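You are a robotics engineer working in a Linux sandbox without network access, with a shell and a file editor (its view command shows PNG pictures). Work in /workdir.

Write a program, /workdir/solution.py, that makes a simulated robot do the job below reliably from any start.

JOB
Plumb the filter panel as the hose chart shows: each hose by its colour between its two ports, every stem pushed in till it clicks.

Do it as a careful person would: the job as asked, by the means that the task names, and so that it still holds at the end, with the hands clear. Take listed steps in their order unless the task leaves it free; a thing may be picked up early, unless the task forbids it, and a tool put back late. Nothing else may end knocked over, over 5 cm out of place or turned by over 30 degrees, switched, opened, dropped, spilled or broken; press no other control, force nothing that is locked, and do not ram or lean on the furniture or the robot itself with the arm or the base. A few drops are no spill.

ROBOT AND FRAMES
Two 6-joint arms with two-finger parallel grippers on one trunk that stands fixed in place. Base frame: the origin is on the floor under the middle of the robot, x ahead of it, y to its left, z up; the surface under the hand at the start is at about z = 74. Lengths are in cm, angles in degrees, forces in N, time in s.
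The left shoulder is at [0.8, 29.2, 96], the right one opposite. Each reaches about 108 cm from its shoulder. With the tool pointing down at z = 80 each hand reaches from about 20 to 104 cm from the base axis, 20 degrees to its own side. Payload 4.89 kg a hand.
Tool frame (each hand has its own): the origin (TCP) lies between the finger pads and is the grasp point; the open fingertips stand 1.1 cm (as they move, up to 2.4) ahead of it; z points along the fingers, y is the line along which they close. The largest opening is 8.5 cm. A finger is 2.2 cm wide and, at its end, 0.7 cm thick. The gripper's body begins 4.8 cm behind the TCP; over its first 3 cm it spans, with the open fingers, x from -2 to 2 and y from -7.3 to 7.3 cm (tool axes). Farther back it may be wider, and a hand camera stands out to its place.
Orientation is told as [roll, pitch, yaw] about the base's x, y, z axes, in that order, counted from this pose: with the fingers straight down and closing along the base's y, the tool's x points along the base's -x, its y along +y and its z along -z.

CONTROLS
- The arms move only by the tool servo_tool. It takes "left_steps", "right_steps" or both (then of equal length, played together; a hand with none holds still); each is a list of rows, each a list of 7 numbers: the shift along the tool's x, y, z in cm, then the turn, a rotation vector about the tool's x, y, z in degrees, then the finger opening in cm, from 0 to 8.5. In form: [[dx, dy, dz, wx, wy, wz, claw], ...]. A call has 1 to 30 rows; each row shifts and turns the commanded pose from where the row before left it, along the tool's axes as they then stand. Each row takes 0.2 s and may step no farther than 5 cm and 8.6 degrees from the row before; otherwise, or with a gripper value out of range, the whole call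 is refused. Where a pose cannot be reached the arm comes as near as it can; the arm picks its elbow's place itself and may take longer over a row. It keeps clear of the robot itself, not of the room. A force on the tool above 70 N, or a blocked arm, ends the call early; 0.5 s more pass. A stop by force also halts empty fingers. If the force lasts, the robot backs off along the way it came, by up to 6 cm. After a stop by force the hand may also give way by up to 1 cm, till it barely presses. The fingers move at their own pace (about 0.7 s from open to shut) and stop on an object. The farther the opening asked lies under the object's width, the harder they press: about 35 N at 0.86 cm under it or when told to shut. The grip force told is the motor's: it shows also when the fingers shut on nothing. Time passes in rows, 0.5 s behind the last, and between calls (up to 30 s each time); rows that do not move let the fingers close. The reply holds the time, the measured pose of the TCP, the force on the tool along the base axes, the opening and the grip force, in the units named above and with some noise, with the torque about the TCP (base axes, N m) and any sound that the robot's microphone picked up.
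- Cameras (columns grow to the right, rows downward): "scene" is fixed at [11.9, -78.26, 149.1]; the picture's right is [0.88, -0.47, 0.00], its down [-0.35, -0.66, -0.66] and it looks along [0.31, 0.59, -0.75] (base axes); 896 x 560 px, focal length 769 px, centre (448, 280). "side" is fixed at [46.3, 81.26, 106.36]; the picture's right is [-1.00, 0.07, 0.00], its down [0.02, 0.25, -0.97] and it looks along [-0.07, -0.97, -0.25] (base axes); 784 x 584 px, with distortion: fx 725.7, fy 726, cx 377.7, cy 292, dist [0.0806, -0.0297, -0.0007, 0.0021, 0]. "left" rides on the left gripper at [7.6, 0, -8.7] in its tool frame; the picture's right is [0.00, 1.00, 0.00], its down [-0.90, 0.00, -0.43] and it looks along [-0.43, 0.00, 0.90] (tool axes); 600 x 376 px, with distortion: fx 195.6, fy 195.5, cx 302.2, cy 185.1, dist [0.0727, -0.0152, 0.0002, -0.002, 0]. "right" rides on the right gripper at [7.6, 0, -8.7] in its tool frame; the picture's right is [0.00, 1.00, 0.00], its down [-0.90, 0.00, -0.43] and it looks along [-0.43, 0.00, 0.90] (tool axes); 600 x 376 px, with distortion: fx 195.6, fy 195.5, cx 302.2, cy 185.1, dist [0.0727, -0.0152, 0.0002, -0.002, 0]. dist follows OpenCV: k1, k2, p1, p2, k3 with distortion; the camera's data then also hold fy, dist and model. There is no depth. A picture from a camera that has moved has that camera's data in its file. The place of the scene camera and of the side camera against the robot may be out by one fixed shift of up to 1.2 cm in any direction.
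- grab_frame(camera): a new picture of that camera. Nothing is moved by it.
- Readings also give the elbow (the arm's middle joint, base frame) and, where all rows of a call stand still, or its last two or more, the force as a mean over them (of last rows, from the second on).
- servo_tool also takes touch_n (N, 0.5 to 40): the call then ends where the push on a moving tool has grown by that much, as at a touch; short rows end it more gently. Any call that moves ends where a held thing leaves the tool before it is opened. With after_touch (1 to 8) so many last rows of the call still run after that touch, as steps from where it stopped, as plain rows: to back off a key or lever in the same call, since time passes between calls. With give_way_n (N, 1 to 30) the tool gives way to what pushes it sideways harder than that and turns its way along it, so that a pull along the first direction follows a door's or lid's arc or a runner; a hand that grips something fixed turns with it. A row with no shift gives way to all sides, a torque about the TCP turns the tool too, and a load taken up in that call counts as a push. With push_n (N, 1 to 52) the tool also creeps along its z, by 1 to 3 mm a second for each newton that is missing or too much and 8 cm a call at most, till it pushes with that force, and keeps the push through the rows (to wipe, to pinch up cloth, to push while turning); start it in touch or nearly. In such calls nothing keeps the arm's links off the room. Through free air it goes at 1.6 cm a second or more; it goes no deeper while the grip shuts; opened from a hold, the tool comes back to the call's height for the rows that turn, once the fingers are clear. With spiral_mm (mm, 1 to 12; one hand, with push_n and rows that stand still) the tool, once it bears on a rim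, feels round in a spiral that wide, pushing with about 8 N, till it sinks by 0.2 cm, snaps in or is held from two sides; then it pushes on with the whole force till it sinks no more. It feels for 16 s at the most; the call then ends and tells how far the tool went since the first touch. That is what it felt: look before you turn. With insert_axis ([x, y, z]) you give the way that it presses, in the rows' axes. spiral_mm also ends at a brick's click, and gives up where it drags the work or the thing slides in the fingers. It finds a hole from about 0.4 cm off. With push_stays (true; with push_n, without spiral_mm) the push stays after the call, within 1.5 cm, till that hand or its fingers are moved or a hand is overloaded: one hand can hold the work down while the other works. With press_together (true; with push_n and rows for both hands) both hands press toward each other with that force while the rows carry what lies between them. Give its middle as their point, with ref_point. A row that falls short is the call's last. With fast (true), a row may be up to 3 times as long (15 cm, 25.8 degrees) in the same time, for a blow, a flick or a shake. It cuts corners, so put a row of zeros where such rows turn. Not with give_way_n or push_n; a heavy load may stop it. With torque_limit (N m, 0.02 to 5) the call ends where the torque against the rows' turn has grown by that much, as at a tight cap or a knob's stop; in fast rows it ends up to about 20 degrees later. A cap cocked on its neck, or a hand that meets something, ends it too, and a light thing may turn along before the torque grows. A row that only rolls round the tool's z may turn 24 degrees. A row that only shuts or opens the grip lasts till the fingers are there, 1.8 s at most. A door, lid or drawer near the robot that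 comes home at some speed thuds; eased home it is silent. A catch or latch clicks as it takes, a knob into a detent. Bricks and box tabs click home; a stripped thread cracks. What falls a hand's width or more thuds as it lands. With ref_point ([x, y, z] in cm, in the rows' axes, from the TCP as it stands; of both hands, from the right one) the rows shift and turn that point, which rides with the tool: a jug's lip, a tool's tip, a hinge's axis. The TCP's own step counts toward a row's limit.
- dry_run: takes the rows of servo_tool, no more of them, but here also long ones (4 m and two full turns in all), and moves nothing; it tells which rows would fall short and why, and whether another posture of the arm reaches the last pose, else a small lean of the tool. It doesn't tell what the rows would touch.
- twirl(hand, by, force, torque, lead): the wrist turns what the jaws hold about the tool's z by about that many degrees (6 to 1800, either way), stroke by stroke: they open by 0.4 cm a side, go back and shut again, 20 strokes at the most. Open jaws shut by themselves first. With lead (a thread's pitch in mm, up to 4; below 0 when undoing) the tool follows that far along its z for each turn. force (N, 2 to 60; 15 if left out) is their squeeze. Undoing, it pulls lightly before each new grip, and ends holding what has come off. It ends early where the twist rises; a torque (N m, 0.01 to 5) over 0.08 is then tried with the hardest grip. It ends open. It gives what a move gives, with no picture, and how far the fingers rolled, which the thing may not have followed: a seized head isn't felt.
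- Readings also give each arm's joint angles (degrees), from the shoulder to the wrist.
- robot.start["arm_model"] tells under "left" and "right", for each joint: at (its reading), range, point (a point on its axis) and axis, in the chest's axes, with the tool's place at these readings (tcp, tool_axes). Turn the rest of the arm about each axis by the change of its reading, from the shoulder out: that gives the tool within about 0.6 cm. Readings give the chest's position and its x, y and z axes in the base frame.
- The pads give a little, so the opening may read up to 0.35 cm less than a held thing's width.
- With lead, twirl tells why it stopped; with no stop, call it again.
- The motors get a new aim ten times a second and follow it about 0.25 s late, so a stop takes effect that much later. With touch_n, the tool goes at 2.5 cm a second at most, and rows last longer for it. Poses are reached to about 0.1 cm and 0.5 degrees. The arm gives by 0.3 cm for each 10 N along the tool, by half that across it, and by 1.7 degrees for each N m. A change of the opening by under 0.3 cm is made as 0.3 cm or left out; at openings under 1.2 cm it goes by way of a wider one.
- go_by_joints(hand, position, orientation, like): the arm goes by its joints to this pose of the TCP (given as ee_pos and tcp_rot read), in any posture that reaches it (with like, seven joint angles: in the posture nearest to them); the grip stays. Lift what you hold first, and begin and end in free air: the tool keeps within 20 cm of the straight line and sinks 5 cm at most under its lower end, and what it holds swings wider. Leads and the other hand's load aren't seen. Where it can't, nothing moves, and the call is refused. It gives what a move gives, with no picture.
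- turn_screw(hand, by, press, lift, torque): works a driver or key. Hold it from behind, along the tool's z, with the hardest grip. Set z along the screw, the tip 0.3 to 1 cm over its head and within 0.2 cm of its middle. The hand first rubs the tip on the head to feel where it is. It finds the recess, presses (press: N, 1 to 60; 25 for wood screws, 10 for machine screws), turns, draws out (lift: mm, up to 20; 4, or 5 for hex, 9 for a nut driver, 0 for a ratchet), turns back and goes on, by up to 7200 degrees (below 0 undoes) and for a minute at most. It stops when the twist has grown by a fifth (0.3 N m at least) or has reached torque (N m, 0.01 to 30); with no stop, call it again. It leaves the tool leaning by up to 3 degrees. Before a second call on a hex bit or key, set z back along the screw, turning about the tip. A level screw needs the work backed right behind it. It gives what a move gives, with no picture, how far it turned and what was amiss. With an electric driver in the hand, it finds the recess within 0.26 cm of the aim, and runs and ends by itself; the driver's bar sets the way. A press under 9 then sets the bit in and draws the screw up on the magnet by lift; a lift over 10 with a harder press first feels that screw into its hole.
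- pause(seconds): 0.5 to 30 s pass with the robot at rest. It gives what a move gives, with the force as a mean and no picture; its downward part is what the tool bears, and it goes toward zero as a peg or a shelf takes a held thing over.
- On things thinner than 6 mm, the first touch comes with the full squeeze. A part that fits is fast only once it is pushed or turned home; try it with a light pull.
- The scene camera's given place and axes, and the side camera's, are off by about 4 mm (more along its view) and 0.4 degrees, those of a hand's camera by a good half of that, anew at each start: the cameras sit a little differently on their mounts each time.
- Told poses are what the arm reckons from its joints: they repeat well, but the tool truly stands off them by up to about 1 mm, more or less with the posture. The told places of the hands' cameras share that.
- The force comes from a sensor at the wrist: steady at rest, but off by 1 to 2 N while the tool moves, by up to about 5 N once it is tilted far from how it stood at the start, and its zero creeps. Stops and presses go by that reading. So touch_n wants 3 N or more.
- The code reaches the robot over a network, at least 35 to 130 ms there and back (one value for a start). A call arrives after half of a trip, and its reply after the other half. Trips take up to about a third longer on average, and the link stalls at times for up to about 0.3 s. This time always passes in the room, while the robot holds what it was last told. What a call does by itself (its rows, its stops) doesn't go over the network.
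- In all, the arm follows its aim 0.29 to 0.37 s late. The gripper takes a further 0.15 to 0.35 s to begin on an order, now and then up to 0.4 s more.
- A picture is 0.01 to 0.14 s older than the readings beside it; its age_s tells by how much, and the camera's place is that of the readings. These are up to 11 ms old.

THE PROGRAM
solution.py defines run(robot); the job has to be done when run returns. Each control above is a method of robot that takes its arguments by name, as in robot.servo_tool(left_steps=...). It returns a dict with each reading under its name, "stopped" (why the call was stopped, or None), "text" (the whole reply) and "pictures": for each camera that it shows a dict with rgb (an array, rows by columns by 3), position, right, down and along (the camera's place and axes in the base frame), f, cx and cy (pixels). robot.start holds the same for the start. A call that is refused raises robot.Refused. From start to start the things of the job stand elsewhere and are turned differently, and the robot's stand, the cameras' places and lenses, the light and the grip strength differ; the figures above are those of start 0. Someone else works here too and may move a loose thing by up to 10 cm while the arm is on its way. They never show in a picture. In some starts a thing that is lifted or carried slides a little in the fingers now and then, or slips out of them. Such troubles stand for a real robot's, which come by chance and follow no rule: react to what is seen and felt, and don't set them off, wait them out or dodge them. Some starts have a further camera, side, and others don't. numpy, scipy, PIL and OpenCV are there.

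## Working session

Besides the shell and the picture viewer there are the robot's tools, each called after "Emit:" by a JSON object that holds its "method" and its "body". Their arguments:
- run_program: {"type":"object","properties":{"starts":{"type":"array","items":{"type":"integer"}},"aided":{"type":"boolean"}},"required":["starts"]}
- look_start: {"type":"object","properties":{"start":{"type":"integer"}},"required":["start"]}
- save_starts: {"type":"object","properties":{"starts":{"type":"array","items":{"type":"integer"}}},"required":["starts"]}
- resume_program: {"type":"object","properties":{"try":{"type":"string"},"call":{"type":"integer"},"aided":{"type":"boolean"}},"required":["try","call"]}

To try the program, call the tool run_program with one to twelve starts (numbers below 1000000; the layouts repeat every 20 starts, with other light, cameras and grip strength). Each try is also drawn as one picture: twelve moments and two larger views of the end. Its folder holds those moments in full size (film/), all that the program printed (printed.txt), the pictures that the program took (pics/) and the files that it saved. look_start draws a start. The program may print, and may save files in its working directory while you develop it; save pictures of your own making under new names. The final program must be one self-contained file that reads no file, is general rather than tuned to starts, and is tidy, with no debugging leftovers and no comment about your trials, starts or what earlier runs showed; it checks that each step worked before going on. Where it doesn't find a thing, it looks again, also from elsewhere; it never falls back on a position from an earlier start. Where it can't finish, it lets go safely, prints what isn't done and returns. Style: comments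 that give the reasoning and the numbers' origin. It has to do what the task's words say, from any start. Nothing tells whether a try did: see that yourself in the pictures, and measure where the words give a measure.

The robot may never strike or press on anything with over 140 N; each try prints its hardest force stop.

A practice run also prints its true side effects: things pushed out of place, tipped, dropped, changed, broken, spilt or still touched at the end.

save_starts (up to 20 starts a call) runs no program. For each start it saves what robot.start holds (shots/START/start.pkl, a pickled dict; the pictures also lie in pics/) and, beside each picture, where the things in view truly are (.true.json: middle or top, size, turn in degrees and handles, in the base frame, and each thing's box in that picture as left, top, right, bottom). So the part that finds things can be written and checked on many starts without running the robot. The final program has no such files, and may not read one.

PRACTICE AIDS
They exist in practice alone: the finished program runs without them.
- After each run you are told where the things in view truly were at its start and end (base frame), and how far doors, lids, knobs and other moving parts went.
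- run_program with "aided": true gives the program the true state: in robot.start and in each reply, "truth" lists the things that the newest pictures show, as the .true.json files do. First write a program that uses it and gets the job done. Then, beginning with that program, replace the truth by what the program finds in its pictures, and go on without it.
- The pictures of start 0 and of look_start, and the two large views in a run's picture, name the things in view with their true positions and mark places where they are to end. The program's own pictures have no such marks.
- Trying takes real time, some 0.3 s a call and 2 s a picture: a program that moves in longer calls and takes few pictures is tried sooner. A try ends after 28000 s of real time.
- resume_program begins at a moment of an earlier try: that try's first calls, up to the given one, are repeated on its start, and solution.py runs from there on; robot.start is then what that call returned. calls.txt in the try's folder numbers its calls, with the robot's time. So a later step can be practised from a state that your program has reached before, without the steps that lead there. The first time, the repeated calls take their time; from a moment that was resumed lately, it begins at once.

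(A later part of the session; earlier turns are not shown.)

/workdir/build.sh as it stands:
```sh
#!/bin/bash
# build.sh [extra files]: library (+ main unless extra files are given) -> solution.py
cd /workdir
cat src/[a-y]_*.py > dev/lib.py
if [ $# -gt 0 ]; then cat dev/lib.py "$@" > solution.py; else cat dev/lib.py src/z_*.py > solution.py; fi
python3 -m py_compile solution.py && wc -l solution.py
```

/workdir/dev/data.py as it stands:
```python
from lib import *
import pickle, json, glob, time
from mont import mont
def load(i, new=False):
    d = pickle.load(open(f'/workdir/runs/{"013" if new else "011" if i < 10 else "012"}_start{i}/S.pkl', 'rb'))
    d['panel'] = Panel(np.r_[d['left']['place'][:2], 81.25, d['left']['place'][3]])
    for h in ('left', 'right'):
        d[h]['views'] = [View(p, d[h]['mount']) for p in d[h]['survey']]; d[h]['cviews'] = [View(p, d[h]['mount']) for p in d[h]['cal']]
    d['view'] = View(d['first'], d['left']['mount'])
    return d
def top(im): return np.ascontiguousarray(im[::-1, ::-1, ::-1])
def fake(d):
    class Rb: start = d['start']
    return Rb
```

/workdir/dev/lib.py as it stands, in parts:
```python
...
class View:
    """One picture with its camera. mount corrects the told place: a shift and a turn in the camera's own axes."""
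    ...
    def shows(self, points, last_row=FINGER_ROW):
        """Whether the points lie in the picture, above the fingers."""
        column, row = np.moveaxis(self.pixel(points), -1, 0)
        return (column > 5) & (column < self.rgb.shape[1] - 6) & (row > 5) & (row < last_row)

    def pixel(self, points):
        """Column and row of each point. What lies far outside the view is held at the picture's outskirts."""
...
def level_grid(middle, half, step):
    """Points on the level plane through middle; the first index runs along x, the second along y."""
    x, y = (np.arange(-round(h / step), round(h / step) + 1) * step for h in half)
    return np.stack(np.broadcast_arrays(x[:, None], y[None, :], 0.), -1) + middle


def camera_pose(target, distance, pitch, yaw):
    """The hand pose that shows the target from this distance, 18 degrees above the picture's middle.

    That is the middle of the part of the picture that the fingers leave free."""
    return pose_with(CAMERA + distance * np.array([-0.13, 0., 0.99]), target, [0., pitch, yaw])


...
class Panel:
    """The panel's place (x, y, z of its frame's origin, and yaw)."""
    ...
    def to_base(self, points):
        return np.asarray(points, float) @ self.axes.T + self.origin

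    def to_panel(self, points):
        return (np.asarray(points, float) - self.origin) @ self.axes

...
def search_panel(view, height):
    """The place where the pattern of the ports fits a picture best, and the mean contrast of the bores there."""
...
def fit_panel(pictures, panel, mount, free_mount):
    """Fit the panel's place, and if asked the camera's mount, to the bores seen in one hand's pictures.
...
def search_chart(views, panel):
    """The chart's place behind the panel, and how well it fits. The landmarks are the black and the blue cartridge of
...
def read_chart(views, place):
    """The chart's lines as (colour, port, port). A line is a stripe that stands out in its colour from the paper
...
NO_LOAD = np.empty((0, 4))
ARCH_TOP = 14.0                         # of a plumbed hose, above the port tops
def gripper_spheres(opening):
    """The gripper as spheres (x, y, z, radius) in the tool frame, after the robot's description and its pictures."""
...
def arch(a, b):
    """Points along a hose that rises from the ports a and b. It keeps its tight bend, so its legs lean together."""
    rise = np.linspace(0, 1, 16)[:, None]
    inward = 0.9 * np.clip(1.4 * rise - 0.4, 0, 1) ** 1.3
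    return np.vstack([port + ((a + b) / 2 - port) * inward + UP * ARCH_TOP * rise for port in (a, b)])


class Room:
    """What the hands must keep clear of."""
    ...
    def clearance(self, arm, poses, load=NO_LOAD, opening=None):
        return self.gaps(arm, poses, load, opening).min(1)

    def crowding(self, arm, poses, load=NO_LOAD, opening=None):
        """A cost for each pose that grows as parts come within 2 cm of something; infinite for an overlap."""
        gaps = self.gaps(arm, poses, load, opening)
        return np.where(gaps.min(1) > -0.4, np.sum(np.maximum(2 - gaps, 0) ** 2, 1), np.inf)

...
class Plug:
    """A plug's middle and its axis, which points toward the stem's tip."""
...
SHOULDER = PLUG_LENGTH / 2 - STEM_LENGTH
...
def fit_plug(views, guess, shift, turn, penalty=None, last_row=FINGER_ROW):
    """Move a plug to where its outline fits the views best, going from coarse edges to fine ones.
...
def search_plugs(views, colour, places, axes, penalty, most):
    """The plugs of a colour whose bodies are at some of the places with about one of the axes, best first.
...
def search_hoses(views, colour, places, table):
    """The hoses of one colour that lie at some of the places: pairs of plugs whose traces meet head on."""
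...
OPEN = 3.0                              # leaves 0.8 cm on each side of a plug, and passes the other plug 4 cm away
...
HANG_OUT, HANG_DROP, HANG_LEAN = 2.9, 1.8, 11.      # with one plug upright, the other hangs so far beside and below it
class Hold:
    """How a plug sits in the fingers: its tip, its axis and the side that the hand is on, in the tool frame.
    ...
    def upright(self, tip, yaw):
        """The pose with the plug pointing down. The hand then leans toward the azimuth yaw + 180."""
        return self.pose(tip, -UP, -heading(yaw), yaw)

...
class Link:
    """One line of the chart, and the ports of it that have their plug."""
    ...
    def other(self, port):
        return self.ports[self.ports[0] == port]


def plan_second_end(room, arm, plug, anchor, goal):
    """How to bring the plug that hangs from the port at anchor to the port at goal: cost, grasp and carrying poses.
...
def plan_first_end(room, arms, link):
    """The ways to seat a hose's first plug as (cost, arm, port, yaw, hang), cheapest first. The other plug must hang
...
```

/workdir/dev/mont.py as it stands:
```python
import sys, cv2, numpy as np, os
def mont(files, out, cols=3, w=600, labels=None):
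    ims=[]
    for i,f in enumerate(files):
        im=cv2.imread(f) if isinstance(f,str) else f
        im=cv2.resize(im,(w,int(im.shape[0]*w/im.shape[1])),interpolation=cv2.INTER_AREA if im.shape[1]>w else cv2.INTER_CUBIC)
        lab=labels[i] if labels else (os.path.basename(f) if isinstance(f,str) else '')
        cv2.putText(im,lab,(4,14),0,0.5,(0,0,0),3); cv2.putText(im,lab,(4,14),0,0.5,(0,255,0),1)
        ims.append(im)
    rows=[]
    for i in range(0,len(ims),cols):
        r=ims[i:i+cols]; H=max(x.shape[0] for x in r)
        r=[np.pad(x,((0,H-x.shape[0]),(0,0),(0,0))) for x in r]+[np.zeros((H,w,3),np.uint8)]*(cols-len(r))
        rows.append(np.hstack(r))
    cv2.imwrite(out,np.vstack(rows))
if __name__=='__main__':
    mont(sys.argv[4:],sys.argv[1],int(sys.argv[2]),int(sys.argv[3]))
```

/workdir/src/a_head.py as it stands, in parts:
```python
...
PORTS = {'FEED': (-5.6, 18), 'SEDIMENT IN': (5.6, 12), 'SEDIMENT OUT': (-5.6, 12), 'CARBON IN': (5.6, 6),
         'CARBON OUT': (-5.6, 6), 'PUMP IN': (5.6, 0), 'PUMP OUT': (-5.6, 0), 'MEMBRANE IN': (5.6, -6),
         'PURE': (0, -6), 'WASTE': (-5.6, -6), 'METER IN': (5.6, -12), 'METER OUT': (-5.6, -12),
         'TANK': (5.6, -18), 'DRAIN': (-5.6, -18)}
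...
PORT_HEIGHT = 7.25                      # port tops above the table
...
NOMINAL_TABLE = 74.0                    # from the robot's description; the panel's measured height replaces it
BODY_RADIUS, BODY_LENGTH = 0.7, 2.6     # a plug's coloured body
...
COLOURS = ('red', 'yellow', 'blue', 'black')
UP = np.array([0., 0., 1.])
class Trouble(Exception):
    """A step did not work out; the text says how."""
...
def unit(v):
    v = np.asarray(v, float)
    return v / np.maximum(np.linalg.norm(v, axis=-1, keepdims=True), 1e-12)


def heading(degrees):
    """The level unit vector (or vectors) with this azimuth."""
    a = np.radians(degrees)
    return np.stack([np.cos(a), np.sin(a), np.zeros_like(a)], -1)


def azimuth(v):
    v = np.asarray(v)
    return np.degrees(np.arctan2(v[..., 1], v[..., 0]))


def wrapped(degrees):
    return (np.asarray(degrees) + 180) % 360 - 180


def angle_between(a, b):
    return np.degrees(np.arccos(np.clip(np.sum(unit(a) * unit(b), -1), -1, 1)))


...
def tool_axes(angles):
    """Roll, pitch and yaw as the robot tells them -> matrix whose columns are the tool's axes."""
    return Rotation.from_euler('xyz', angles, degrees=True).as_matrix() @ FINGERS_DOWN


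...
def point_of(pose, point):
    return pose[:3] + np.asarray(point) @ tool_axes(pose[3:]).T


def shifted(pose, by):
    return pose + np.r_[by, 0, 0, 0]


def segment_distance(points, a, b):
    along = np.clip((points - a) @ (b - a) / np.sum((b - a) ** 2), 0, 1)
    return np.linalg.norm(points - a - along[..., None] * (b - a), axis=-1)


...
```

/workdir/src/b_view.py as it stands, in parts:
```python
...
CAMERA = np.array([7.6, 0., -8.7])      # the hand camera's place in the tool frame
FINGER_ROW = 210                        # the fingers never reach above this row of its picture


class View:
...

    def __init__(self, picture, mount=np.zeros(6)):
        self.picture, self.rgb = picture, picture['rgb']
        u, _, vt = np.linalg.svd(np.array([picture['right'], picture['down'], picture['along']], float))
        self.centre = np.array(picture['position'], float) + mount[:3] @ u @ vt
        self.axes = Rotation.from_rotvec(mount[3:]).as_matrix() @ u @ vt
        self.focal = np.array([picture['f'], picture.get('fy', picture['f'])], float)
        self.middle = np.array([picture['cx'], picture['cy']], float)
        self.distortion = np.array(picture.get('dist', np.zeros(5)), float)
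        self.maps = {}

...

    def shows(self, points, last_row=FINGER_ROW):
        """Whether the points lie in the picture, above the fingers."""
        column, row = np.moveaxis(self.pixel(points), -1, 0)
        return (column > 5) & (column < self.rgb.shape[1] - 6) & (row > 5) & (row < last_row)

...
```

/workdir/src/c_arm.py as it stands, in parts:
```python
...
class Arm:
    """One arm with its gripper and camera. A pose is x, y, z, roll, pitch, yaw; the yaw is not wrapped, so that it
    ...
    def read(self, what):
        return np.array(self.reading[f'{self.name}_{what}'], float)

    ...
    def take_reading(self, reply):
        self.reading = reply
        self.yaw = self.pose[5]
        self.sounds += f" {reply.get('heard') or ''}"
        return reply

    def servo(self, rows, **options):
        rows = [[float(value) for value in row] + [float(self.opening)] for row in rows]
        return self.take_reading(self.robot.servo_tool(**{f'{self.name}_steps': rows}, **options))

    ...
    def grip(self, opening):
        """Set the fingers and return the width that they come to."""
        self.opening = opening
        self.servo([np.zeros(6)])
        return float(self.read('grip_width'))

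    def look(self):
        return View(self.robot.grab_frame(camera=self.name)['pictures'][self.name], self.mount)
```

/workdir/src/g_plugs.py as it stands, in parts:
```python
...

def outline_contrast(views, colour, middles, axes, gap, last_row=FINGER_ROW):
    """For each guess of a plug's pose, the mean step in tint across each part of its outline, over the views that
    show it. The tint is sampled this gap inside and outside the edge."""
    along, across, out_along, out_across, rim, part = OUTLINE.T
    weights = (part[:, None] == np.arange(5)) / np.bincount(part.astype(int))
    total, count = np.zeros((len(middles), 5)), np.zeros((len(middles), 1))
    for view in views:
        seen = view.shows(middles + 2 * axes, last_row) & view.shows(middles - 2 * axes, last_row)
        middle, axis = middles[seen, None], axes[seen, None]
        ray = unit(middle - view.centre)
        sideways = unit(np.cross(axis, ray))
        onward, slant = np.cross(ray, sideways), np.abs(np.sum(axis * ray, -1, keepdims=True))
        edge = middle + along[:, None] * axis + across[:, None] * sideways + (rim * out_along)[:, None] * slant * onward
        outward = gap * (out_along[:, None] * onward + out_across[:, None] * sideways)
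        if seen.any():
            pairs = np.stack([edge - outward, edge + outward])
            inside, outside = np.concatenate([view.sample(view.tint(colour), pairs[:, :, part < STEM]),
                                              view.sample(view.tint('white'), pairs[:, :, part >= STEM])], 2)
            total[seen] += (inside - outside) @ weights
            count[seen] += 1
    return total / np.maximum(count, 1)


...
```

```bash
cd /workdir && cat > src/z_main.py <<'E'


# ------------------------------------------------------------------------------------------------------------ the job
class Plumber:
    def __init__(self, robot):
        self.arms = [Arm(robot, 'left'), Arm(robot, 'right')]
        self.room = Room()
        self.working = None
        self.links = []

    @property
    def panel(self):
        return self.room.panel

    # ---- getting about
    def go(self, arm, pose, load=NO_LOAD):
        """Move through free air to the pose; False if there is no way there."""
        route = self.room.route(arm, pose, load)
        if route is None:
            return False
        self.move(arm, *route)
        return True

    def move(self, arm, *poses, **options):
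        stopped = arm.move(*poses, **options)
        if stopped or np.linalg.norm(arm.pose[:3] - poses[-1][:3]) > 1:
            raise Trouble(f'the {arm.name} arm did not get through: {stopped or "it fell short"}')

    def park(self, arm):
        """High up and out at its own side, where it is in neither the other arm's way nor its pictures."""
        if not self.go(arm, np.array([42, 58 * arm.side, 112, 0, 0, 0.])):
            raise Trouble(f'the {arm.name} arm has no way back')

    def use(self, arm):
        """Only one arm works at a time."""
        if arm is not self.working:
            self.park(self.arms[arm is self.arms[0]])
            self.working = arm

    def look_round(self, arm, choices):
        """One view for each list of poses, from the first of them that the arm can get to."""
        self.use(arm)
        return [arm.look() for poses in choices
                if any(self.go(arm, pose) for pose, room in zip(poses, self.room.clearance(arm, poses)) if room > 1.2)]

    # ---- panel and chart
    def find_panel(self, arm):
        for x, y, distance in ((54, 0, 33), (66, 0, 36), (48, 12, 36), (48, -12, 36), (72, 12, 36), (72, -12, 36)):
            for view in self.look_round(arm, [[camera_pose(np.array([x, y, 81.]), distance, pitch, 0) for pitch in (8, -5)]]):
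                panel, score = search_panel(view, NOMINAL_TABLE + PORT_HEIGHT)
                if score > 0.25:
                    self.room.panel = panel
                    return
        raise Trouble('the panel was not found')

    def calibrate(self, arm):
        """See the ports from three sides, which tells the panel's place from the error in the camera's mount."""
        pictures = []
        for distance in (24, 30):
            choices = [[camera_pose(self.panel.to_base([0, y * arm.side + yaw / 25, 0]), distance, pitch, self.panel.yaw + yaw)
                        for y in (0, 5, 10, 15) for pitch in ((25, 5, -15) if yaw else (5, -15))] for yaw in (-90, 0, 90)[::arm.side]]
            pictures += [view.picture for view in self.look_round(arm, choices)]
            panel, mount, sightings, error = fit_panel(pictures, self.panel, np.zeros(6), True)
            if sightings >= 18 and error < 0.6:
                self.room.panel, arm.mount = panel, mount
                return
        raise Trouble(f'the {arm.name} camera does not see the ports clearly')

    def study_chart(self, arm):
        views = []
        for y, distances in ((3, (40, 46, 52, 58)), (14, (40, 46, 52)), (-8, (40, 46, 52)), (3, (50, 56))):
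            views += self.look_round(arm, [[camera_pose(self.panel.to_base([31, y, 7]), distance, pitch, self.panel.yaw)
                                            for distance in distances for pitch in (-52, -45)]])
            place, score = search_chart(views[-1:], self.panel) if views else (None, 0)
            if score > 0.5:
                self.room.chart = place
                lines = read_chart(views, place)
                if 2 * len(lines) == len(PORTS):
                    # From left to right, so that the hand always has the still empty part of the panel to lean over.
                    # A hose that spans another one's port comes after it.
                    lines.sort(key=lambda line: [-min(PORTS[port][1] for port in line[1:]), max(PORTS[port][1] for port in line[1:])])
                    self.links = [Link(*line) for line in lines]
                    return
        raise Trouble('the chart could not be read')

    # ---- loose hoses
    def survey(self, side):
        """The views of one side of the table, and the hoses that lie there."""
        arm = self.arms[side < 0]
        views = self.look_round(arm, [[camera_pose(self.panel.to_base([x, side * y, -PORT_HEIGHT]), distance, pitch, self.panel.yaw + 90 * side)
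                                       for distance in (26, 30, 35, 40) for pitch in (8, 8 - 15, 8 + 15)]
                                      for x, y in ((-14, 20), (-14, 30), (-14, 40), (12, 40), (12, 30), (12, 20))])
        places = np.vstack([level_grid([0, 30 * side, z - PORT_HEIGHT], (36, 24), 0.3).reshape(-1, 3) for z in (0.7, 1.5)])
        return views, [hose for colour in COLOURS for hose in search_hoses(views, colour, self.panel.to_base(places), self.panel.table)]

    def plan_pick(self, arm, hoses, hose, plug, near_yaw):
        """Cost and opening for taking a plug off the table; the cost is infinite if something is in the way."""
        pose = Hold().pose(plug.tip, plug.axis, UP, near_yaw)
        points, radii = np.vstack([other.line for other in hoses]), np.concatenate([other.radii for other in hoses])
        own = np.concatenate([(other is hose) & (segment_distance(other.line, plug.tip, plug.root - 3 * plug.axis) < 0.8) for other in hoses])
        for opening in (OPEN, 2.2):
            spheres = np.vstack([gripper_spheres(width) for width in np.linspace(2 * BODY_RADIUS, opening, 3)])
            gap = np.min(np.linalg.norm(point_of(pose, spheres[:, :3])[:, None] - points[~own], axis=-1) - spheres[:, 3:] - radii[~own])
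            if gap > 0.15:
                cost = self.room.crowding(arm, [pose, shifted(pose, 6 * UP)], opening=opening).sum()
                return cost + 10 * (OPEN - opening) + 10 * max(1 - gap, 0) + 5 * (arm.side * self.panel.to_panel(plug.middle)[1] < 0), opening
        return np.inf, OPEN

    def pick(self, arm, plug, opening, near_yaw, views):
        """Take a lying plug, after a last look from just above it."""
        hold = Hold()
        self.use(arm)
        arm.grip(opening)
        if not self.go(arm, shifted(hold.pose(plug.tip, plug.axis, UP, near_yaw), 5 * UP)):
            raise Trouble('there is no way to the hose')
        view = arm.look()
        plug = fit_plug([view] + [other for other in views if other.shows(plug.middle)], plug, 0.15, 4)
        if fit_plug([view], plug, 0.03, 1).score < 0.4:
            raise Trouble('the hose is no longer where it was')
        if plug.middle[2] < self.panel.table + BODY_RADIUS + 0.2 and abs(plug.axis[2]) < 0.1:
            plug = Plug(plug.colour, [*plug.middle[:2], self.panel.table + BODY_RADIUS], plug.axis * [1, 1, 0])
        pose = hold.pose(plug.tip, plug.axis, UP, near_yaw)
        self.move(arm, shifted(pose, 2 * UP), pose, step=1.2)
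        self.close_on_plug(arm)
        return hold

    def close_on_plug(self, arm):
        arm.grip(0.)
        arm.look()
        self.check_hold(arm)

    def check_hold(self, arm):
        width = float(arm.read('grip_width'))
        if not 1.1 < width < 1.65:
            raise Trouble(f'the fingers are {width:.1f} cm apart, so they hold no plug')

    # ---- plugs into ports
    def seat(self, arm, hold, link, port, yaw):
        """Push the held plug into the port below it until it clicks, and let go."""
        arm.look()
        self.check_hold(arm)
        target = self.panel.port(port)
        feel = dict(insert_axis=hold.axis.tolist(), ref_point=hold.tip.tolist())
        for attempt in range(3):
            self.move(arm, hold.upright(target + 0.5 * UP, yaw), step=1.5)
            arm.sounds = ''
            arm.servo(np.zeros((3, 6)), push_n=12, spiral_mm=5, **feel)
            offset = point_of(arm.pose, hold.tip) - target
            print('   feel', offset.round(2), arm.sounds, arm.reading['stopped'][28:80])
            if offset[2] < -0.5 and np.linalg.norm(offset[:2]) < 0.7:
                arm.servo(np.zeros((3, 6)), push_n=26, spiral_mm=2, **feel)
                offset = point_of(arm.pose, hold.tip) - target
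                print('   push', offset.round(2), arm.sounds, arm.reading['stopped'][28:80])
            if 'snap' in arm.sounds:
                break
            self.move(arm, shifted(arm.pose, UP * (0.5 - offset[2])), step=0.8)
        else:
            raise Trouble(f'the plug does not go into {port}')
        link.seated.append(port)
        arm.look()
        self.let_go(arm, hold)

    def let_go(self, arm, hold):
        arm.grip(OPEN)
        pose = arm.pose
        side = tool_axes(pose[3:]) @ hold.side
        self.move(arm, shifted(pose, 2 * UP + 0.5 * side), shifted(pose, 4 * UP + 4.5 * side), step=2)

    def first_end(self, link):
        ways = plan_first_end(self.room, self.arms, link)
        side = 1 if max(PORTS[port][1] for port in link.ports) >= 0 else -1
        views, hoses = self.survey(side)
        options = []
        for hose in [hose for hose in hoses if hose.colour == link.colour]:
            for plug, hang in zip(hose.plugs, np.sign(hose.turning) * np.array([1, -1])):
                for arm in self.arms:
                    for cost, _, port, yaw, _ in [way for way in ways if way[1] is arm and way[4] == hang][:1]:
                        extra, opening = self.plan_pick(arm, hoses, hose, plug, yaw)
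                        options.append((cost + extra, arm, plug, opening, port, yaw, hang))
        if not options or min(option[0] for option in options) == np.inf:
            raise Trouble('no hose to take')
        cost, arm, plug, opening, port, yaw, hang = min(options, key=lambda option: option[0])
        print(' first', len(hoses), round(cost), arm.name, plug.middle.round(1), opening, port, round(yaw), hang)
        hold = self.pick(arm, plug, opening, yaw, views)
        self.move(arm, shifted(arm.pose, 9 * UP), step=2.5)
        here = point_of(arm.pose, hold.tip)
        if not any(self.go(arm, pose, hold.load(hang, 2.5)) for pose in [hold.upright(here + UP * rise, yaw) for rise in (2, 8, 14, 20)]
                   if self.room.clearance(arm, pose, hold.load(hang, 2.5))[0] > 1):
            raise Trouble('there is no room to turn the hose upright')
        arm.look()
        self.check_hold(arm)
        if not self.go(arm, hold.upright(self.panel.port(port) + 6 * UP, yaw), hold.load(hang, 0.5)):
            raise Trouble(f'there is no way to {port}')
        self.seat(arm, hold, link, port, yaw)
        self.room.standing[link] = np.linspace(UP, ARCH_TOP * UP, 14) + [*PORTS[port], 0]
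        link.out = heading(yaw + 90 * hang)

    def second_end(self, link):
        port = link.other(link.seated[0])
        anchor, goal, hold = self.panel.port(link.seated[0]), self.panel.port(port), Hold()
        guess = Plug(link.colour, anchor + HANG_OUT * link.out + UP * (SHOULDER - HANG_DROP), -UP - np.tan(np.radians(HANG_LEAN)) * link.out)
        arm = min(self.arms, key=lambda arm: plan_second_end(self.room, arm, guess, anchor, goal)[0] + 4 * (arm is not self.working))
        standing = self.room.standing[link]
        self.room.standing[link] = np.vstack([standing, self.panel.to_panel(np.linspace(guess.tip, guess.tip + 17 * UP + link.out, 16))])
        yaw = wrapped(azimuth(link.out) + 180)
        views = self.look_round(arm, [[camera_pose(guess.middle, distance, pitch, yaw + way * aside) for distance in (18, 22, 27)
                                       for aside in (45, 60, 30, 75, 15) for pitch in (-40, -28)] for way in np.array([1, -1]) * np.sign(arm.pose[5] - yaw)])
        places = np.vstack([level_grid(anchor + UP * z, (7, 7), 0.25).reshape(-1, 3) for z in np.arange(-3.5, 3, 0.3)])
        places = places[np.linalg.norm(places[:, :2] - anchor[:2], axis=1) > 1.4]
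        axes = unit(np.vstack([-UP] + [heading(np.arange(0., 360, 45)) * lean - UP for lean in (0.2, 0.45)]))
        plugs = search_plugs(views, link.colour, places, axes, None, 4)
        print(' hanging', arm.name, len(views), [(round(p.score, 2), (p.middle - guess.middle).round(2).tolist(), round(angle_between(p.axis, guess.axis))) for p in plugs])
        if not plugs:
            raise Trouble('the hanging plug was not found')
        plug = plugs[0]
        self.room.standing[link] = standing
        cost, grasp, carry = plan_second_end(self.room, arm, plug, anchor, goal)
        if grasp is None:
            raise Trouble('the hanging plug cannot be reached')
        print(' second', round(cost), grasp[3:].round(), carry[-1][5])
        ahead = tool_axes(grasp[3:])[:, 2]
        if not self.go(arm, shifted(grasp, -4.5 * ahead)):
            raise Trouble('there is no way to the hanging plug')
        plug = fit_plug(views + [arm.look()], plug, 0.1, 3)
        grasp = hold.pose(plug.tip, plug.axis, tool_axes(grasp[3:]) @ hold.side, grasp[5])
        self.move(arm, shifted(grasp, -2 * ahead), grasp, step=1.2)
        self.close_on_plug(arm)
        self.move(arm, shifted(grasp, 1.5 * UP + 0.5 * link.out), *carry, pivot=hold.tip, step=2.5)
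        self.seat(arm, hold, link, port, carry[-1][5])
        self.room.standing[link] = arch(*(np.array([*PORTS[name], 0.]) for name in link.ports))

    def work(self):
        left, right = self.arms
        self.find_panel(right)
        self.calibrate(right)
        self.study_chart(right)
        self.calibrate(left)
        for link in self.links:
            print(link, round(self.working.reading['t']))
            self.first_end(link)
            self.second_end(link)
        self.park(self.working)


def run(robot):
    Plumber(robot).work()
E
cat > dev/dbg.py <<'E'


import pickle, time, sys, traceback
_run = run
class Spy:
    """Logs every call; keeps the truth away from the program."""
    def __init__(s, robot):
        s.r, s.log, s.Refused = robot, [], robot.Refused
        s.start = {k: v for k, v in robot.start.items() if k != 'truth'}
    def __getattr__(s, name):
        def call(**k):
            rep = getattr(s.r, name)(**k)
            f = sys._getframe(1); chain = []
            while f and f.f_code.co_name != 'run':
                if not f.f_code.co_name.startswith('<') and f.f_code.co_name not in ('servo', 'follow', 'move'): chain.append(f.f_code.co_name)
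                f = f.f_back
            e = {a: b for a, b in rep.items() if a not in ('pictures', 'text')}
            e.update(call=name, args=k, chain='/'.join(chain[::-1][1:]), n=len(s.log) + 1, real=time.time())
            if name == 'grab_frame': e['pic'] = {a: b for a, b in rep['pictures'][k['camera']].items() if a != 'rgb'}
            s.log.append(e)
            return {a: b for a, b in rep.items() if a != 'truth'}
        return call
_made = []
_init = Plumber.__init__
def _init2(self, robot): _init(self, robot); _made.append(self)
Plumber.__init__ = _init2
_print = print
_lines = []
def print(*a):
    _lines.append(f'[{len(_spy.log)}] ' + ' '.join(map(str, a)))
    if not str(a[0]).startswith(' ') and not VERBOSE_OFF: _print(_lines[-1])
VERBOSE_OFF = False
def run(robot):
    global _spy
    _spy = spy = Spy(robot); t = time.time()
    try: _run(spy)
    except Exception as e:
        _lines.append(traceback.format_exc()); _print('CRASH', len(spy.log), repr(e)[:200])
    finally:
        p = _made[0]
        pickle.dump(dict(log=spy.log, start={k: v for k, v in robot.start.items() if k != 'pictures'}, mounts={a.name: a.mount for a in p.arms},
                         panel=p.panel and p.panel.place, chart=p.room.chart), open('log.pkl', 'wb'))
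        open('lines.txt', 'w').write('\n'.join(_lines) + '\n'); _print('real', round(time.time() - t))
E
sed -i "s/print(link, round/print(' ##', link, round/" src/z_main.py
./build.sh src/z_main.py dev/dbg.py; cd dev; python3 - <<'E'
from data import *
print([round(search_panel(View(load(i)['first']),81.25)[1],2) for i in range(0,20,2)])
E
```

```text
1137 solution.py
[np.float32(0.16), np.float32(0.29), np.float32(0.3), np.float32(0.18), np.float32(0.29), np.float32(0.29), np.float32(0.25), np.float32(0.3), np.float32(0.27), np.float32(0.3)]
```

Emit:
{"method": "run_program", "body": {"starts": [0,2,13], "aided": true}}

```text
start 0: the program ran to its end; ended at 63 s after 37 calls; force stops 0; side effects: none; picture: runs/014_start0/film.png
truly, at the start (base frame, cm): red hose middle [33.3, 30.3, 74.4]; red hose plug middle [30.8, 21.5, 74.7], turned 4.0 degrees; red hose plug middle [34.8, 21.3, 74.7], turned 173.0 degrees; yellow hose middle [40.6, 25.2, 74.4]; yellow hose plug middle [38.5, 16.3, 74.7], turned 5.0 degrees; yellow hose plug middle [42.5, 16.3, 74.7], turned 174.0 degrees; yellow hose middle [51.3, 30.3, 74.4]; yellow hose plug middle [47.6, 22.0, 74.7], turned -5.0 degrees; yellow hose plug middle [51.5, 21.2, 74.7], turned 163.0 degrees; yellow hose middle [65.6, 23.7, 74.4]; yellow hose plug middle [65.1, 14.5, 74.7], turned 15.0 degrees; yellow hose plug middle [69.0, 15.2, 74.7], turned -176.0 degrees; blue hose middle [32.4, -48.6, 74.4]; blue hose plug middle [32.4, -39.4, 74.7], turned 7.0 degrees; blue hose plug middle [36.3, -40.3, 74.7], turned 139.0 degrees; blue hose middle [47.0, -49.9, 74.4]
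truly, at the end (base frame, cm): red hose middle [33.3, 30.3, 74.4]; red hose plug middle [30.8, 21.5, 74.7], turned 4.0 degrees; red hose plug middle [34.8, 21.3, 74.7], turned 173.0 degrees; yellow hose middle [40.6, 25.2, 74.4]; yellow hose plug middle [38.5, 16.3, 74.7], turned 5.0 degrees; yellow hose plug middle [42.5, 16.3, 74.7], turned 174.0 degrees; yellow hose middle [51.3, 30.3, 74.4]; yellow hose plug middle [47.6, 22.0, 74.7], turned -5.0 degrees; yellow hose plug middle [51.5, 21.2, 74.7], turned 163.0 degrees; yellow hose middle [65.6, 23.7, 74.4]; yellow hose plug middle [65.1, 14.5, 74.7], turned 15.0 degrees; yellow hose plug middle [69.0, 15.2, 74.7], turned -176.0 degrees; blue hose middle [32.4, -48.6, 74.4]; blue hose plug middle [32.4, -39.4, 74.7], turned 7.0 degrees; blue hose plug middle [36.3, -40.3, 74.7], turned 139.0 degrees; blue hose middle [47.0, -49.9, 74.4]
CRASH 37 Trouble('the hose is no longer where it was')
real 44

start 2: the program ran to its end; ended at 66 s after 34 calls; force stops 0; side effects: none; picture: runs/014_start2/film.png
truly, at the start (base frame, cm): red hose middle [37.4, 26.3, 74.4]; red hose plug middle [38.7, 17.3, 74.7], turned 28.0 degrees; red hose plug middle [42.5, 18.7, 74.7], turned -164.0 degrees; yellow hose middle [48.1, 25.8, 74.4]; yellow hose plug middle [46.3, 16.8, 74.7], turned 7.0 degrees; yellow hose plug middle [50.3, 16.9, 74.7], turned 176.0 degrees; yellow hose middle [55.5, 28.9, 74.4]; yellow hose plug middle [55.8, 19.8, 74.7], turned 20.0 degrees; yellow hose plug middle [59.7, 20.8, 74.7], turned -171.0 degrees; yellow hose middle [72.4, 25.9, 74.4]; yellow hose plug middle [67.1, 18.4, 74.7], turned -16.0 degrees; yellow hose plug middle [70.8, 16.9, 74.7], turned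 152.0 degrees; blue hose middle [35.9, -39.0, 74.4]; blue hose plug middle [36.2, -29.9, 74.7], turned 5.0 degrees; blue hose plug middle [40.1, -30.9, 74.7], turned 139.0 degrees; blue hose middle [53.4, -48.7, 74.4]
truly, at the end (base frame, cm): red hose middle [37.4, 26.3, 74.4]; red hose plug middle [38.7, 17.3, 74.7], turned 28.0 degrees; red hose plug middle [42.5, 18.7, 74.7], turned -164.0 degrees; yellow hose middle [48.1, 25.8, 74.4]; yellow hose plug middle [46.3, 16.8, 74.7], turned 7.0 degrees; yellow hose plug middle [50.3, 16.9, 74.7], turned 176.0 degrees; yellow hose middle [55.5, 28.9, 74.4]; yellow hose plug middle [55.8, 19.8, 74.7], turned 20.0 degrees; yellow hose plug middle [59.7, 20.8, 74.7], turned -171.0 degrees; yellow hose middle [72.4, 25.9, 74.4]; yellow hose plug middle [67.1, 18.4, 74.7], turned -16.0 degrees; yellow hose plug middle [70.8, 16.9, 74.7], turned 152.0 degrees; blue hose middle [35.9, -39.0, 74.4]; blue hose plug middle [36.2, -29.9, 74.7], turned 5.0 degrees; blue hose plug middle [40.1, -30.9, 74.7], turned 139.0 degrees; blue hose middle [53.4, -48.7, 74.4]
CRASH 34 Trouble('the hose is no longer where it was')
real 45

start 13: the program ran to its end; ended at 51 s after 27 calls; force stops 0; side effects: none; picture: runs/014_start13/film.png
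truly, at the start (base frame, cm): red hose middle [62.4, 38.2, 74.4]; red hose plug middle [59.1, 29.7, 74.7], turned -2.0 degrees; red hose plug middle [63.1, 29.1, 74.7], turned 167.0 degrees; yellow hose middle [73.3, 38.9, 74.4]; yellow hose plug middle [68.9, 30.9, 74.7], turned -10.0 degrees; yellow hose plug middle [72.8, 29.8, 74.7], turned 159.0 degrees; yellow hose middle [79.7, 36.6, 74.4]; yellow hose plug middle [77.8, 27.8, 74.7], turned 177.0 degrees; yellow hose plug middle [81.8, 27.6, 74.7], turned 174.0 degrees; yellow hose middle [86.7, 40.1, 74.4]; yellow hose plug middle [86.6, 30.9, 74.7], turned 17.0 degrees; yellow hose plug middle [90.5, 31.9, 74.7], turned -172.0 degrees; blue hose middle [59.9, -36.9, 74.4]; blue hose plug middle [57.0, -28.3, 74.7], turned 26.0 degrees; blue hose plug middle [60.9, -27.9, 74.7], turned 157.0 degrees; blue hose middle [75.6, -37.6, 74.4]
truly, at the end (base frame, cm): red hose middle [62.4, 38.2, 74.4]; red hose plug middle [59.1, 29.7, 74.7], turned -2.0 degrees; red hose plug middle [63.1, 29.1, 74.7], turned 167.0 degrees; yellow hose middle [73.3, 38.9, 74.4]; yellow hose plug middle [68.9, 30.9, 74.7], turned -10.0 degrees; yellow hose plug middle [72.8, 29.8, 74.7], turned 159.0 degrees; yellow hose middle [79.7, 36.6, 74.4]; yellow hose plug middle [77.8, 27.8, 74.7], turned 177.0 degrees; yellow hose plug middle [81.8, 27.6, 74.7], turned 174.0 degrees; yellow hose middle [86.7, 40.1, 74.4]; yellow hose plug middle [86.6, 30.9, 74.7], turned 17.0 degrees; yellow hose plug middle [90.5, 31.9, 74.7], turned -172.0 degrees; blue hose middle [59.9, -36.9, 74.4]; blue hose plug middle [57.0, -28.3, 74.7], turned 26.0 degrees; blue hose plug middle [60.9, -27.9, 74.7], turned 157.0 degrees; blue hose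 middle [75.6, -37.6, 74.4]
CRASH 27 Trouble('the hose is no longer where it was')
real 35
```

```bash
cd /workdir/dev && cat > logs.py <<'E'
from lib import *
import pickle, json, glob, time, os
from mont import mont
np.set_printoptions(linewidth=200, suppress=True, precision=2)
class Run:
    def __init__(s, name):
        s.dir = f'/workdir/runs/{name}'; s.__dict__.update(pickle.load(open(s.dir + '/log.pkl', 'rb')))
        s.P = Panel(s.panel); s.pics = [e for e in s.log if 'pic' in e]
        s.files = sorted(f for f in glob.glob(s.dir + '/pics/*.png') if not os.path.basename(f).startswith('000_'))
        for e, f in zip(s.pics, s.files): e['file'] = f
    def view(s, e):
        if isinstance(e, int): e = s.log[e - 1]
        return View(dict(e['pic'], rgb=np.ascontiguousarray(cv2.imread(e['file'])[..., ::-1])), s.mounts.get(e['args']['camera'], np.zeros(6)))
    def pose(s, e, arm): return np.r_[e[arm + '_ee_pos'], e[arm + '_tcp_rot']]
def draw_plug(im, v, p, k=1, col=(0, 255, 0), off=(0, 0)):
    for q in (p.tip, p.middle + SHOULDER * p.axis, p.root): cv2.circle(im, tuple((((v.pixel(q) - off) + .5) * k).astype(int)), 2, col, -1)
E
python3 - <<'E'
from logs import *
ims=[]
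for n in (0,2,13):
    r=Run(f'014_start{n}'); print(open(r.dir+'/lines.txt').read().split('Trace')[0]); print(len(r.pics),len(r.files)); ims.append(r.files[-1])
mont(ims,'../v/a.png',3,600)
E
```

```text
[22]  ## red hose FEED - SEDIMENT IN 41
[34]  first 4 13 left [30.7 21.5 74.8] 3.0 FEED 78 -1.0

17 17
[18]  ## red hose FEED - SEDIMENT IN 38
[30]  first 4 18 right [38.7 17.2 74.8] 3.0 FEED 79 -1.0

15 15
[18]  ## red hose FEED - SEDIMENT IN 36
[24]  first 4 12 left [59.2 29.8 74.9] 3.0 FEED -88 -1.0

12 12
```

View /workdir/v/a.png

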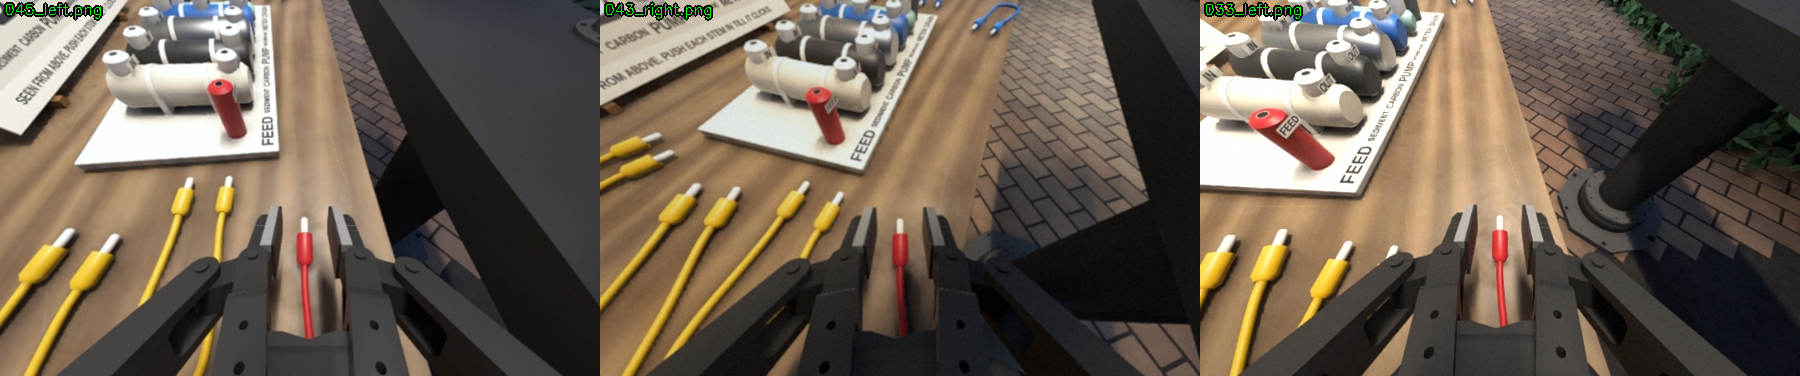

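```bash
cd /workdir && python3 - <<'E'
def sub(f,*pairs):
    s=open(f).read()
    for a,b in pairs:
        assert a in s,(f,a)
        s=s.replace(a,b)
    open(f,'w').write(s)
sub('src/b_view.py',
("FINGER_ROW = 210                        # the fingers never reach above this row of its picture","FINGER_ROW = 210                        # the fingers never reach above this row of its picture\nPALM_ROW = 335                          # between them it sees down to this one"),
("    def __init__(self, picture, mount=np.zeros(6)):\n        self.picture, self.rgb = picture, picture['rgb']","    def __init__(self, picture, mount, last_row=FINGER_ROW):\n        self.picture, self.rgb, self.last_row = picture, picture['rgb'], last_row"),
("    def shows(self, points, last_row=FINGER_ROW):","    def shows(self, points):"),
("(row < last_row)","(row < self.last_row)"))
sub('src/c_arm.py',("    def look(self):\n        return View(self.robot.grab_frame(camera=self.name)['pictures'][self.name], self.mount)","    def look(self, last_row=FINGER_ROW):\n        return View(self.take_reading(self.robot.grab_frame(camera=self.name))['pictures'][self.name], self.mount, last_row)"))
s=open('src/g_plugs.py').read()
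s=s.replace(", last_row=FINGER_ROW","").replace(", last_row","")
open('src/g_plugs.py','w').write(s)
sub('src/z_main.py',("        view = arm.look()\n        plug = fit","        view = arm.look(PALM_ROW)\n        plug = fit"),("views + [arm.look()]","views + [arm.look(PALM_ROW)]"),("if score > 0.25:","if score > 0.12:"),
("""camera_pose(self.panel.to_base([x, side * y, -PORT_HEIGHT]), distance, pitch, self.panel.yaw + 90 * side)
                                       for distance in (26, 30, 35, 40) for pitch in (8, 8 - 15, 8 + 15)]""",
"""camera_pose(self.panel.to_base([x - back, side * y, -PORT_HEIGHT]), distance, pitch, self.panel.yaw + 90 * side)
                                       for back in (0, 5, 10, 15) for distance in (26, 31, 37) for pitch in (8, 23, -7)]"""))
E
cat > dev/ed.py <<'E'
def sub(f,*pairs):
    f='/workdir/src/'+f if '/' not in f else f
    s=open(f).read()
    for a,b in pairs:
        assert s.count(a)>=1,(f,a)
        s=s.replace(a,b)
    open(f,'w').write(s)
def between(f,a,b,new):
    f='/workdir/src/'+f if '/' not in f else f
    s=open(f).read(); i=s.index(a); j=s.index(b,i) if b else len(s)
    open(f,'w').write(s[:i]+new+s[j:])
E
./build.sh src/z_main.py dev/dbg.py; cd dev; python3 - <<'E'
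from logs import *
r=Run('014_start0'); e=r.pics[-1]; print([k for k in e if 'left' in k]); print(e['truth'][:3] if isinstance(e['truth'],list) else e['truth'])
v=r.view(e); v.last_row=335
p=fit_plug([v],Plug('red',[30.75,21.5,74.7],heading(-92)),[.15,.15,0.01],3); print(p.middle,p.axis,p.score)
E
```

```text
1138 solution.py
[]
[{'name': 'red hose', 'centre': [33.3, 30.3, 74.4], 'corners': [[30.9, 23.5, 74.7], [34.9, 23.3, 74.7], [35.4, 35.4, 74.3], [31.6, 35.6, 74.3]], 'top_z': 74.7}, {'name': 'red hose plug', 'centre': [30.8, 21.5, 74.7], 'size': [1.4, 1.4, 4.2], 'yaw': 4.0, 'tilt': 90, 'foot_top_z': [74.0, 75.4]}, {'name': 'red hose plug', 'centre': [34.8, 21.3, 74.7], 'size': [1.4, 1.4, 4.2], 'yaw': 173.0, 'tilt': 90, 'foot_top_z': [74.0, 75.4]}]
[30.72 21.42 74.71] [-0.04 -1.   -0.05] 0.9658986166119575
```

Emit:
{"method": "run_program", "body": {"starts": [0,2,13], "aided": true}}

```text
start 0: the program ran to its end; ended at 6 s after 3 calls; force stops 0; side effects: none; picture: runs/015_start0/film.png
truly, at the start (base frame, cm): red hose middle [33.3, 30.3, 74.4]; red hose plug middle [30.8, 21.5, 74.7], turned 4.0 degrees; red hose plug middle [34.8, 21.3, 74.7], turned 173.0 degrees; yellow hose middle [40.6, 25.2, 74.4]; yellow hose plug middle [38.5, 16.3, 74.7], turned 5.0 degrees; yellow hose plug middle [42.5, 16.3, 74.7], turned 174.0 degrees; yellow hose middle [51.3, 30.3, 74.4]; yellow hose plug middle [47.6, 22.0, 74.7], turned -5.0 degrees; yellow hose plug middle [51.5, 21.2, 74.7], turned 163.0 degrees; yellow hose middle [65.6, 23.7, 74.4]; yellow hose plug middle [65.1, 14.5, 74.7], turned 15.0 degrees; yellow hose plug middle [69.0, 15.2, 74.7], turned -176.0 degrees; blue hose middle [32.4, -48.6, 74.4]; blue hose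 plug middle [32.4, -39.4, 74.7], turned 7.0 degrees; blue hose plug middle [36.3, -40.3, 74.7], turned 139.0 degrees; blue hose middle [47.0, -49.9, 74.4]
truly, at the end (base frame, cm): red hose middle [33.3, 30.3, 74.4]; red hose plug middle [30.8, 21.5, 74.7], turned 4.0 degrees; red hose plug middle [34.8, 21.3, 74.7], turned 173.0 degrees; yellow hose middle [40.6, 25.2, 74.4]; yellow hose plug middle [38.5, 16.3, 74.7], turned 5.0 degrees; yellow hose plug middle [42.5, 16.3, 74.7], turned 174.0 degrees; yellow hose middle [51.3, 30.3, 74.4]; yellow hose plug middle [47.6, 22.0, 74.7], turned -5.0 degrees; yellow hose plug middle [51.5, 21.2, 74.7], turned 163.0 degrees; yellow hose middle [65.6, 23.7, 74.4]; yellow hose plug middle [65.1, 14.5, 74.7], turned 15.0 degrees; yellow hose plug middle [69.0, 15.2, 74.7], turned -176.0 degrees; blue hose middle [32.4, -48.6, 74.4]; blue hose plug middle [32.4, -39.4, 74.7], turned 7.0 degrees; blue hose plug middle [36.3, -40.3, 74.7], turned 139.0 degrees; blue hose middle [47.0, -49.9, 74.4]
CRASH 3 KeyError('right_tcp_rot')
real 4

start 2: the program ran to its end; ended at 6 s after 3 calls; force stops 0; side effects: none; picture: runs/015_start2/film.png
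truly, at the start (base frame, cm): red hose middle [37.4, 26.3, 74.4]; red hose plug middle [38.7, 17.3, 74.7], turned 28.0 degrees; red hose plug middle [42.5, 18.7, 74.7], turned -164.0 degrees; yellow hose middle [48.1, 25.8, 74.4]; yellow hose plug middle [46.3, 16.8, 74.7], turned 7.0 degrees; yellow hose plug middle [50.3, 16.9, 74.7], turned 176.0 degrees; yellow hose middle [55.5, 28.9, 74.4]; yellow hose plug middle [55.8, 19.8, 74.7], turned 20.0 degrees; yellow hose plug middle [59.7, 20.8, 74.7], turned -171.0 degrees; yellow hose middle [72.4, 25.9, 74.4]; yellow hose plug middle [67.1, 18.4, 74.7], turned -16.0 degrees; yellow hose plug middle [70.8, 16.9, 74.7], turned 152.0 degrees; blue hose middle [35.9, -39.0, 74.4]; blue hose plug middle [36.2, -29.9, 74.7], turned 5.0 degrees; blue hose plug middle [40.1, -30.9, 74.7], turned 139.0 degrees; blue hose middle [53.4, -48.7, 74.4]
truly, at the end (base frame, cm): red hose middle [37.4, 26.3, 74.4]; red hose plug middle [38.7, 17.3, 74.7], turned 28.0 degrees; red hose plug middle [42.5, 18.7, 74.7], turned -164.0 degrees; yellow hose middle [48.1, 25.8, 74.4]; yellow hose plug middle [46.3, 16.8, 74.7], turned 7.0 degrees; yellow hose plug middle [50.3, 16.9, 74.7], turned 176.0 degrees; yellow hose middle [55.5, 28.9, 74.4]; yellow hose plug middle [55.8, 19.8, 74.7], turned 20.0 degrees; yellow hose plug middle [59.7, 20.8, 74.7], turned -171.0 degrees; yellow hose middle [72.4, 25.9, 74.4]; yellow hose plug middle [67.1, 18.4, 74.7], turned -16.0 degrees; yellow hose plug middle [70.8, 16.9, 74.7], turned 152.0 degrees; blue hose middle [35.9, -39.0, 74.4]; blue hose plug middle [36.2, -29.9, 74.7], turned 5.0 degrees; blue hose plug middle [40.1, -30.9, 74.7], turned 139.0 degrees; blue hose middle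 [53.4, -48.7, 74.4]
CRASH 3 KeyError('right_tcp_rot')
real 4

start 13: the program ran to its end; ended at 5 s after 3 calls; force stops 0; side effects: none; picture: runs/015_start13/film.png
truly, at the start (base frame, cm): red hose middle [62.4, 38.2, 74.4]; red hose plug middle [59.1, 29.7, 74.7], turned -2.0 degrees; red hose plug middle [63.1, 29.1, 74.7], turned 167.0 degrees; yellow hose middle [73.3, 38.9, 74.4]; yellow hose plug middle [68.9, 30.9, 74.7], turned -10.0 degrees; yellow hose plug middle [72.8, 29.8, 74.7], turned 159.0 degrees; yellow hose middle [79.7, 36.6, 74.4]; yellow hose plug middle [77.8, 27.8, 74.7], turned 177.0 degrees; yellow hose plug middle [81.8, 27.6, 74.7], turned 174.0 degrees; yellow hose middle [86.7, 40.1, 74.4]; yellow hose plug middle [86.6, 30.9, 74.7], turned 17.0 degrees; yellow hose plug middle [90.5, 31.9, 74.7], turned -172.0 degrees; blue hose middle [59.9, -36.9, 74.4]; blue hose plug middle [57.0, -28.3, 74.7], turned 26.0 degrees; blue hose plug middle [60.9, -27.9, 74.7], turned 157.0 degrees; blue hose middle [75.6, -37.6, 74.4]
truly, at the end (base frame, cm): red hose middle [62.4, 38.2, 74.4]; red hose plug middle [59.1, 29.7, 74.7], turned -2.0 degrees; red hose plug middle [63.1, 29.1, 74.7], turned 167.0 degrees; yellow hose middle [73.3, 38.9, 74.4]; yellow hose plug middle [68.9, 30.9, 74.7], turned -10.0 degrees; yellow hose plug middle [72.8, 29.8, 74.7], turned 159.0 degrees; yellow hose middle [79.7, 36.6, 74.4]; yellow hose plug middle [77.8, 27.8, 74.7], turned 177.0 degrees; yellow hose plug middle [81.8, 27.6, 74.7], turned 174.0 degrees; yellow hose middle [86.7, 40.1, 74.4]; yellow hose plug middle [86.6, 30.9, 74.7], turned 17.0 degrees; yellow hose plug middle [90.5, 31.9, 74.7],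 turned -172.0 degrees; blue hose middle [59.9, -36.9, 74.4]; blue hose plug middle [57.0, -28.3, 74.7], turned 26.0 degrees; blue hose plug middle [60.9, -27.9, 74.7], turned 157.0 degrees; blue hose middle [75.6, -37.6, 74.4]
CRASH 3 KeyError('right_tcp_rot')
real 3
```

```bash
cd /workdir/dev && python3 - <<'E'
from ed import *
sub('c_arm.py',("self.take_reading(self.robot.grab_frame(camera=self.name))['pictures']","self.robot.grab_frame(camera=self.name)['pictures']"))
E
cd .. && ./build.sh src/z_main.py dev/dbg.py
```

```text
1138 solution.py
```

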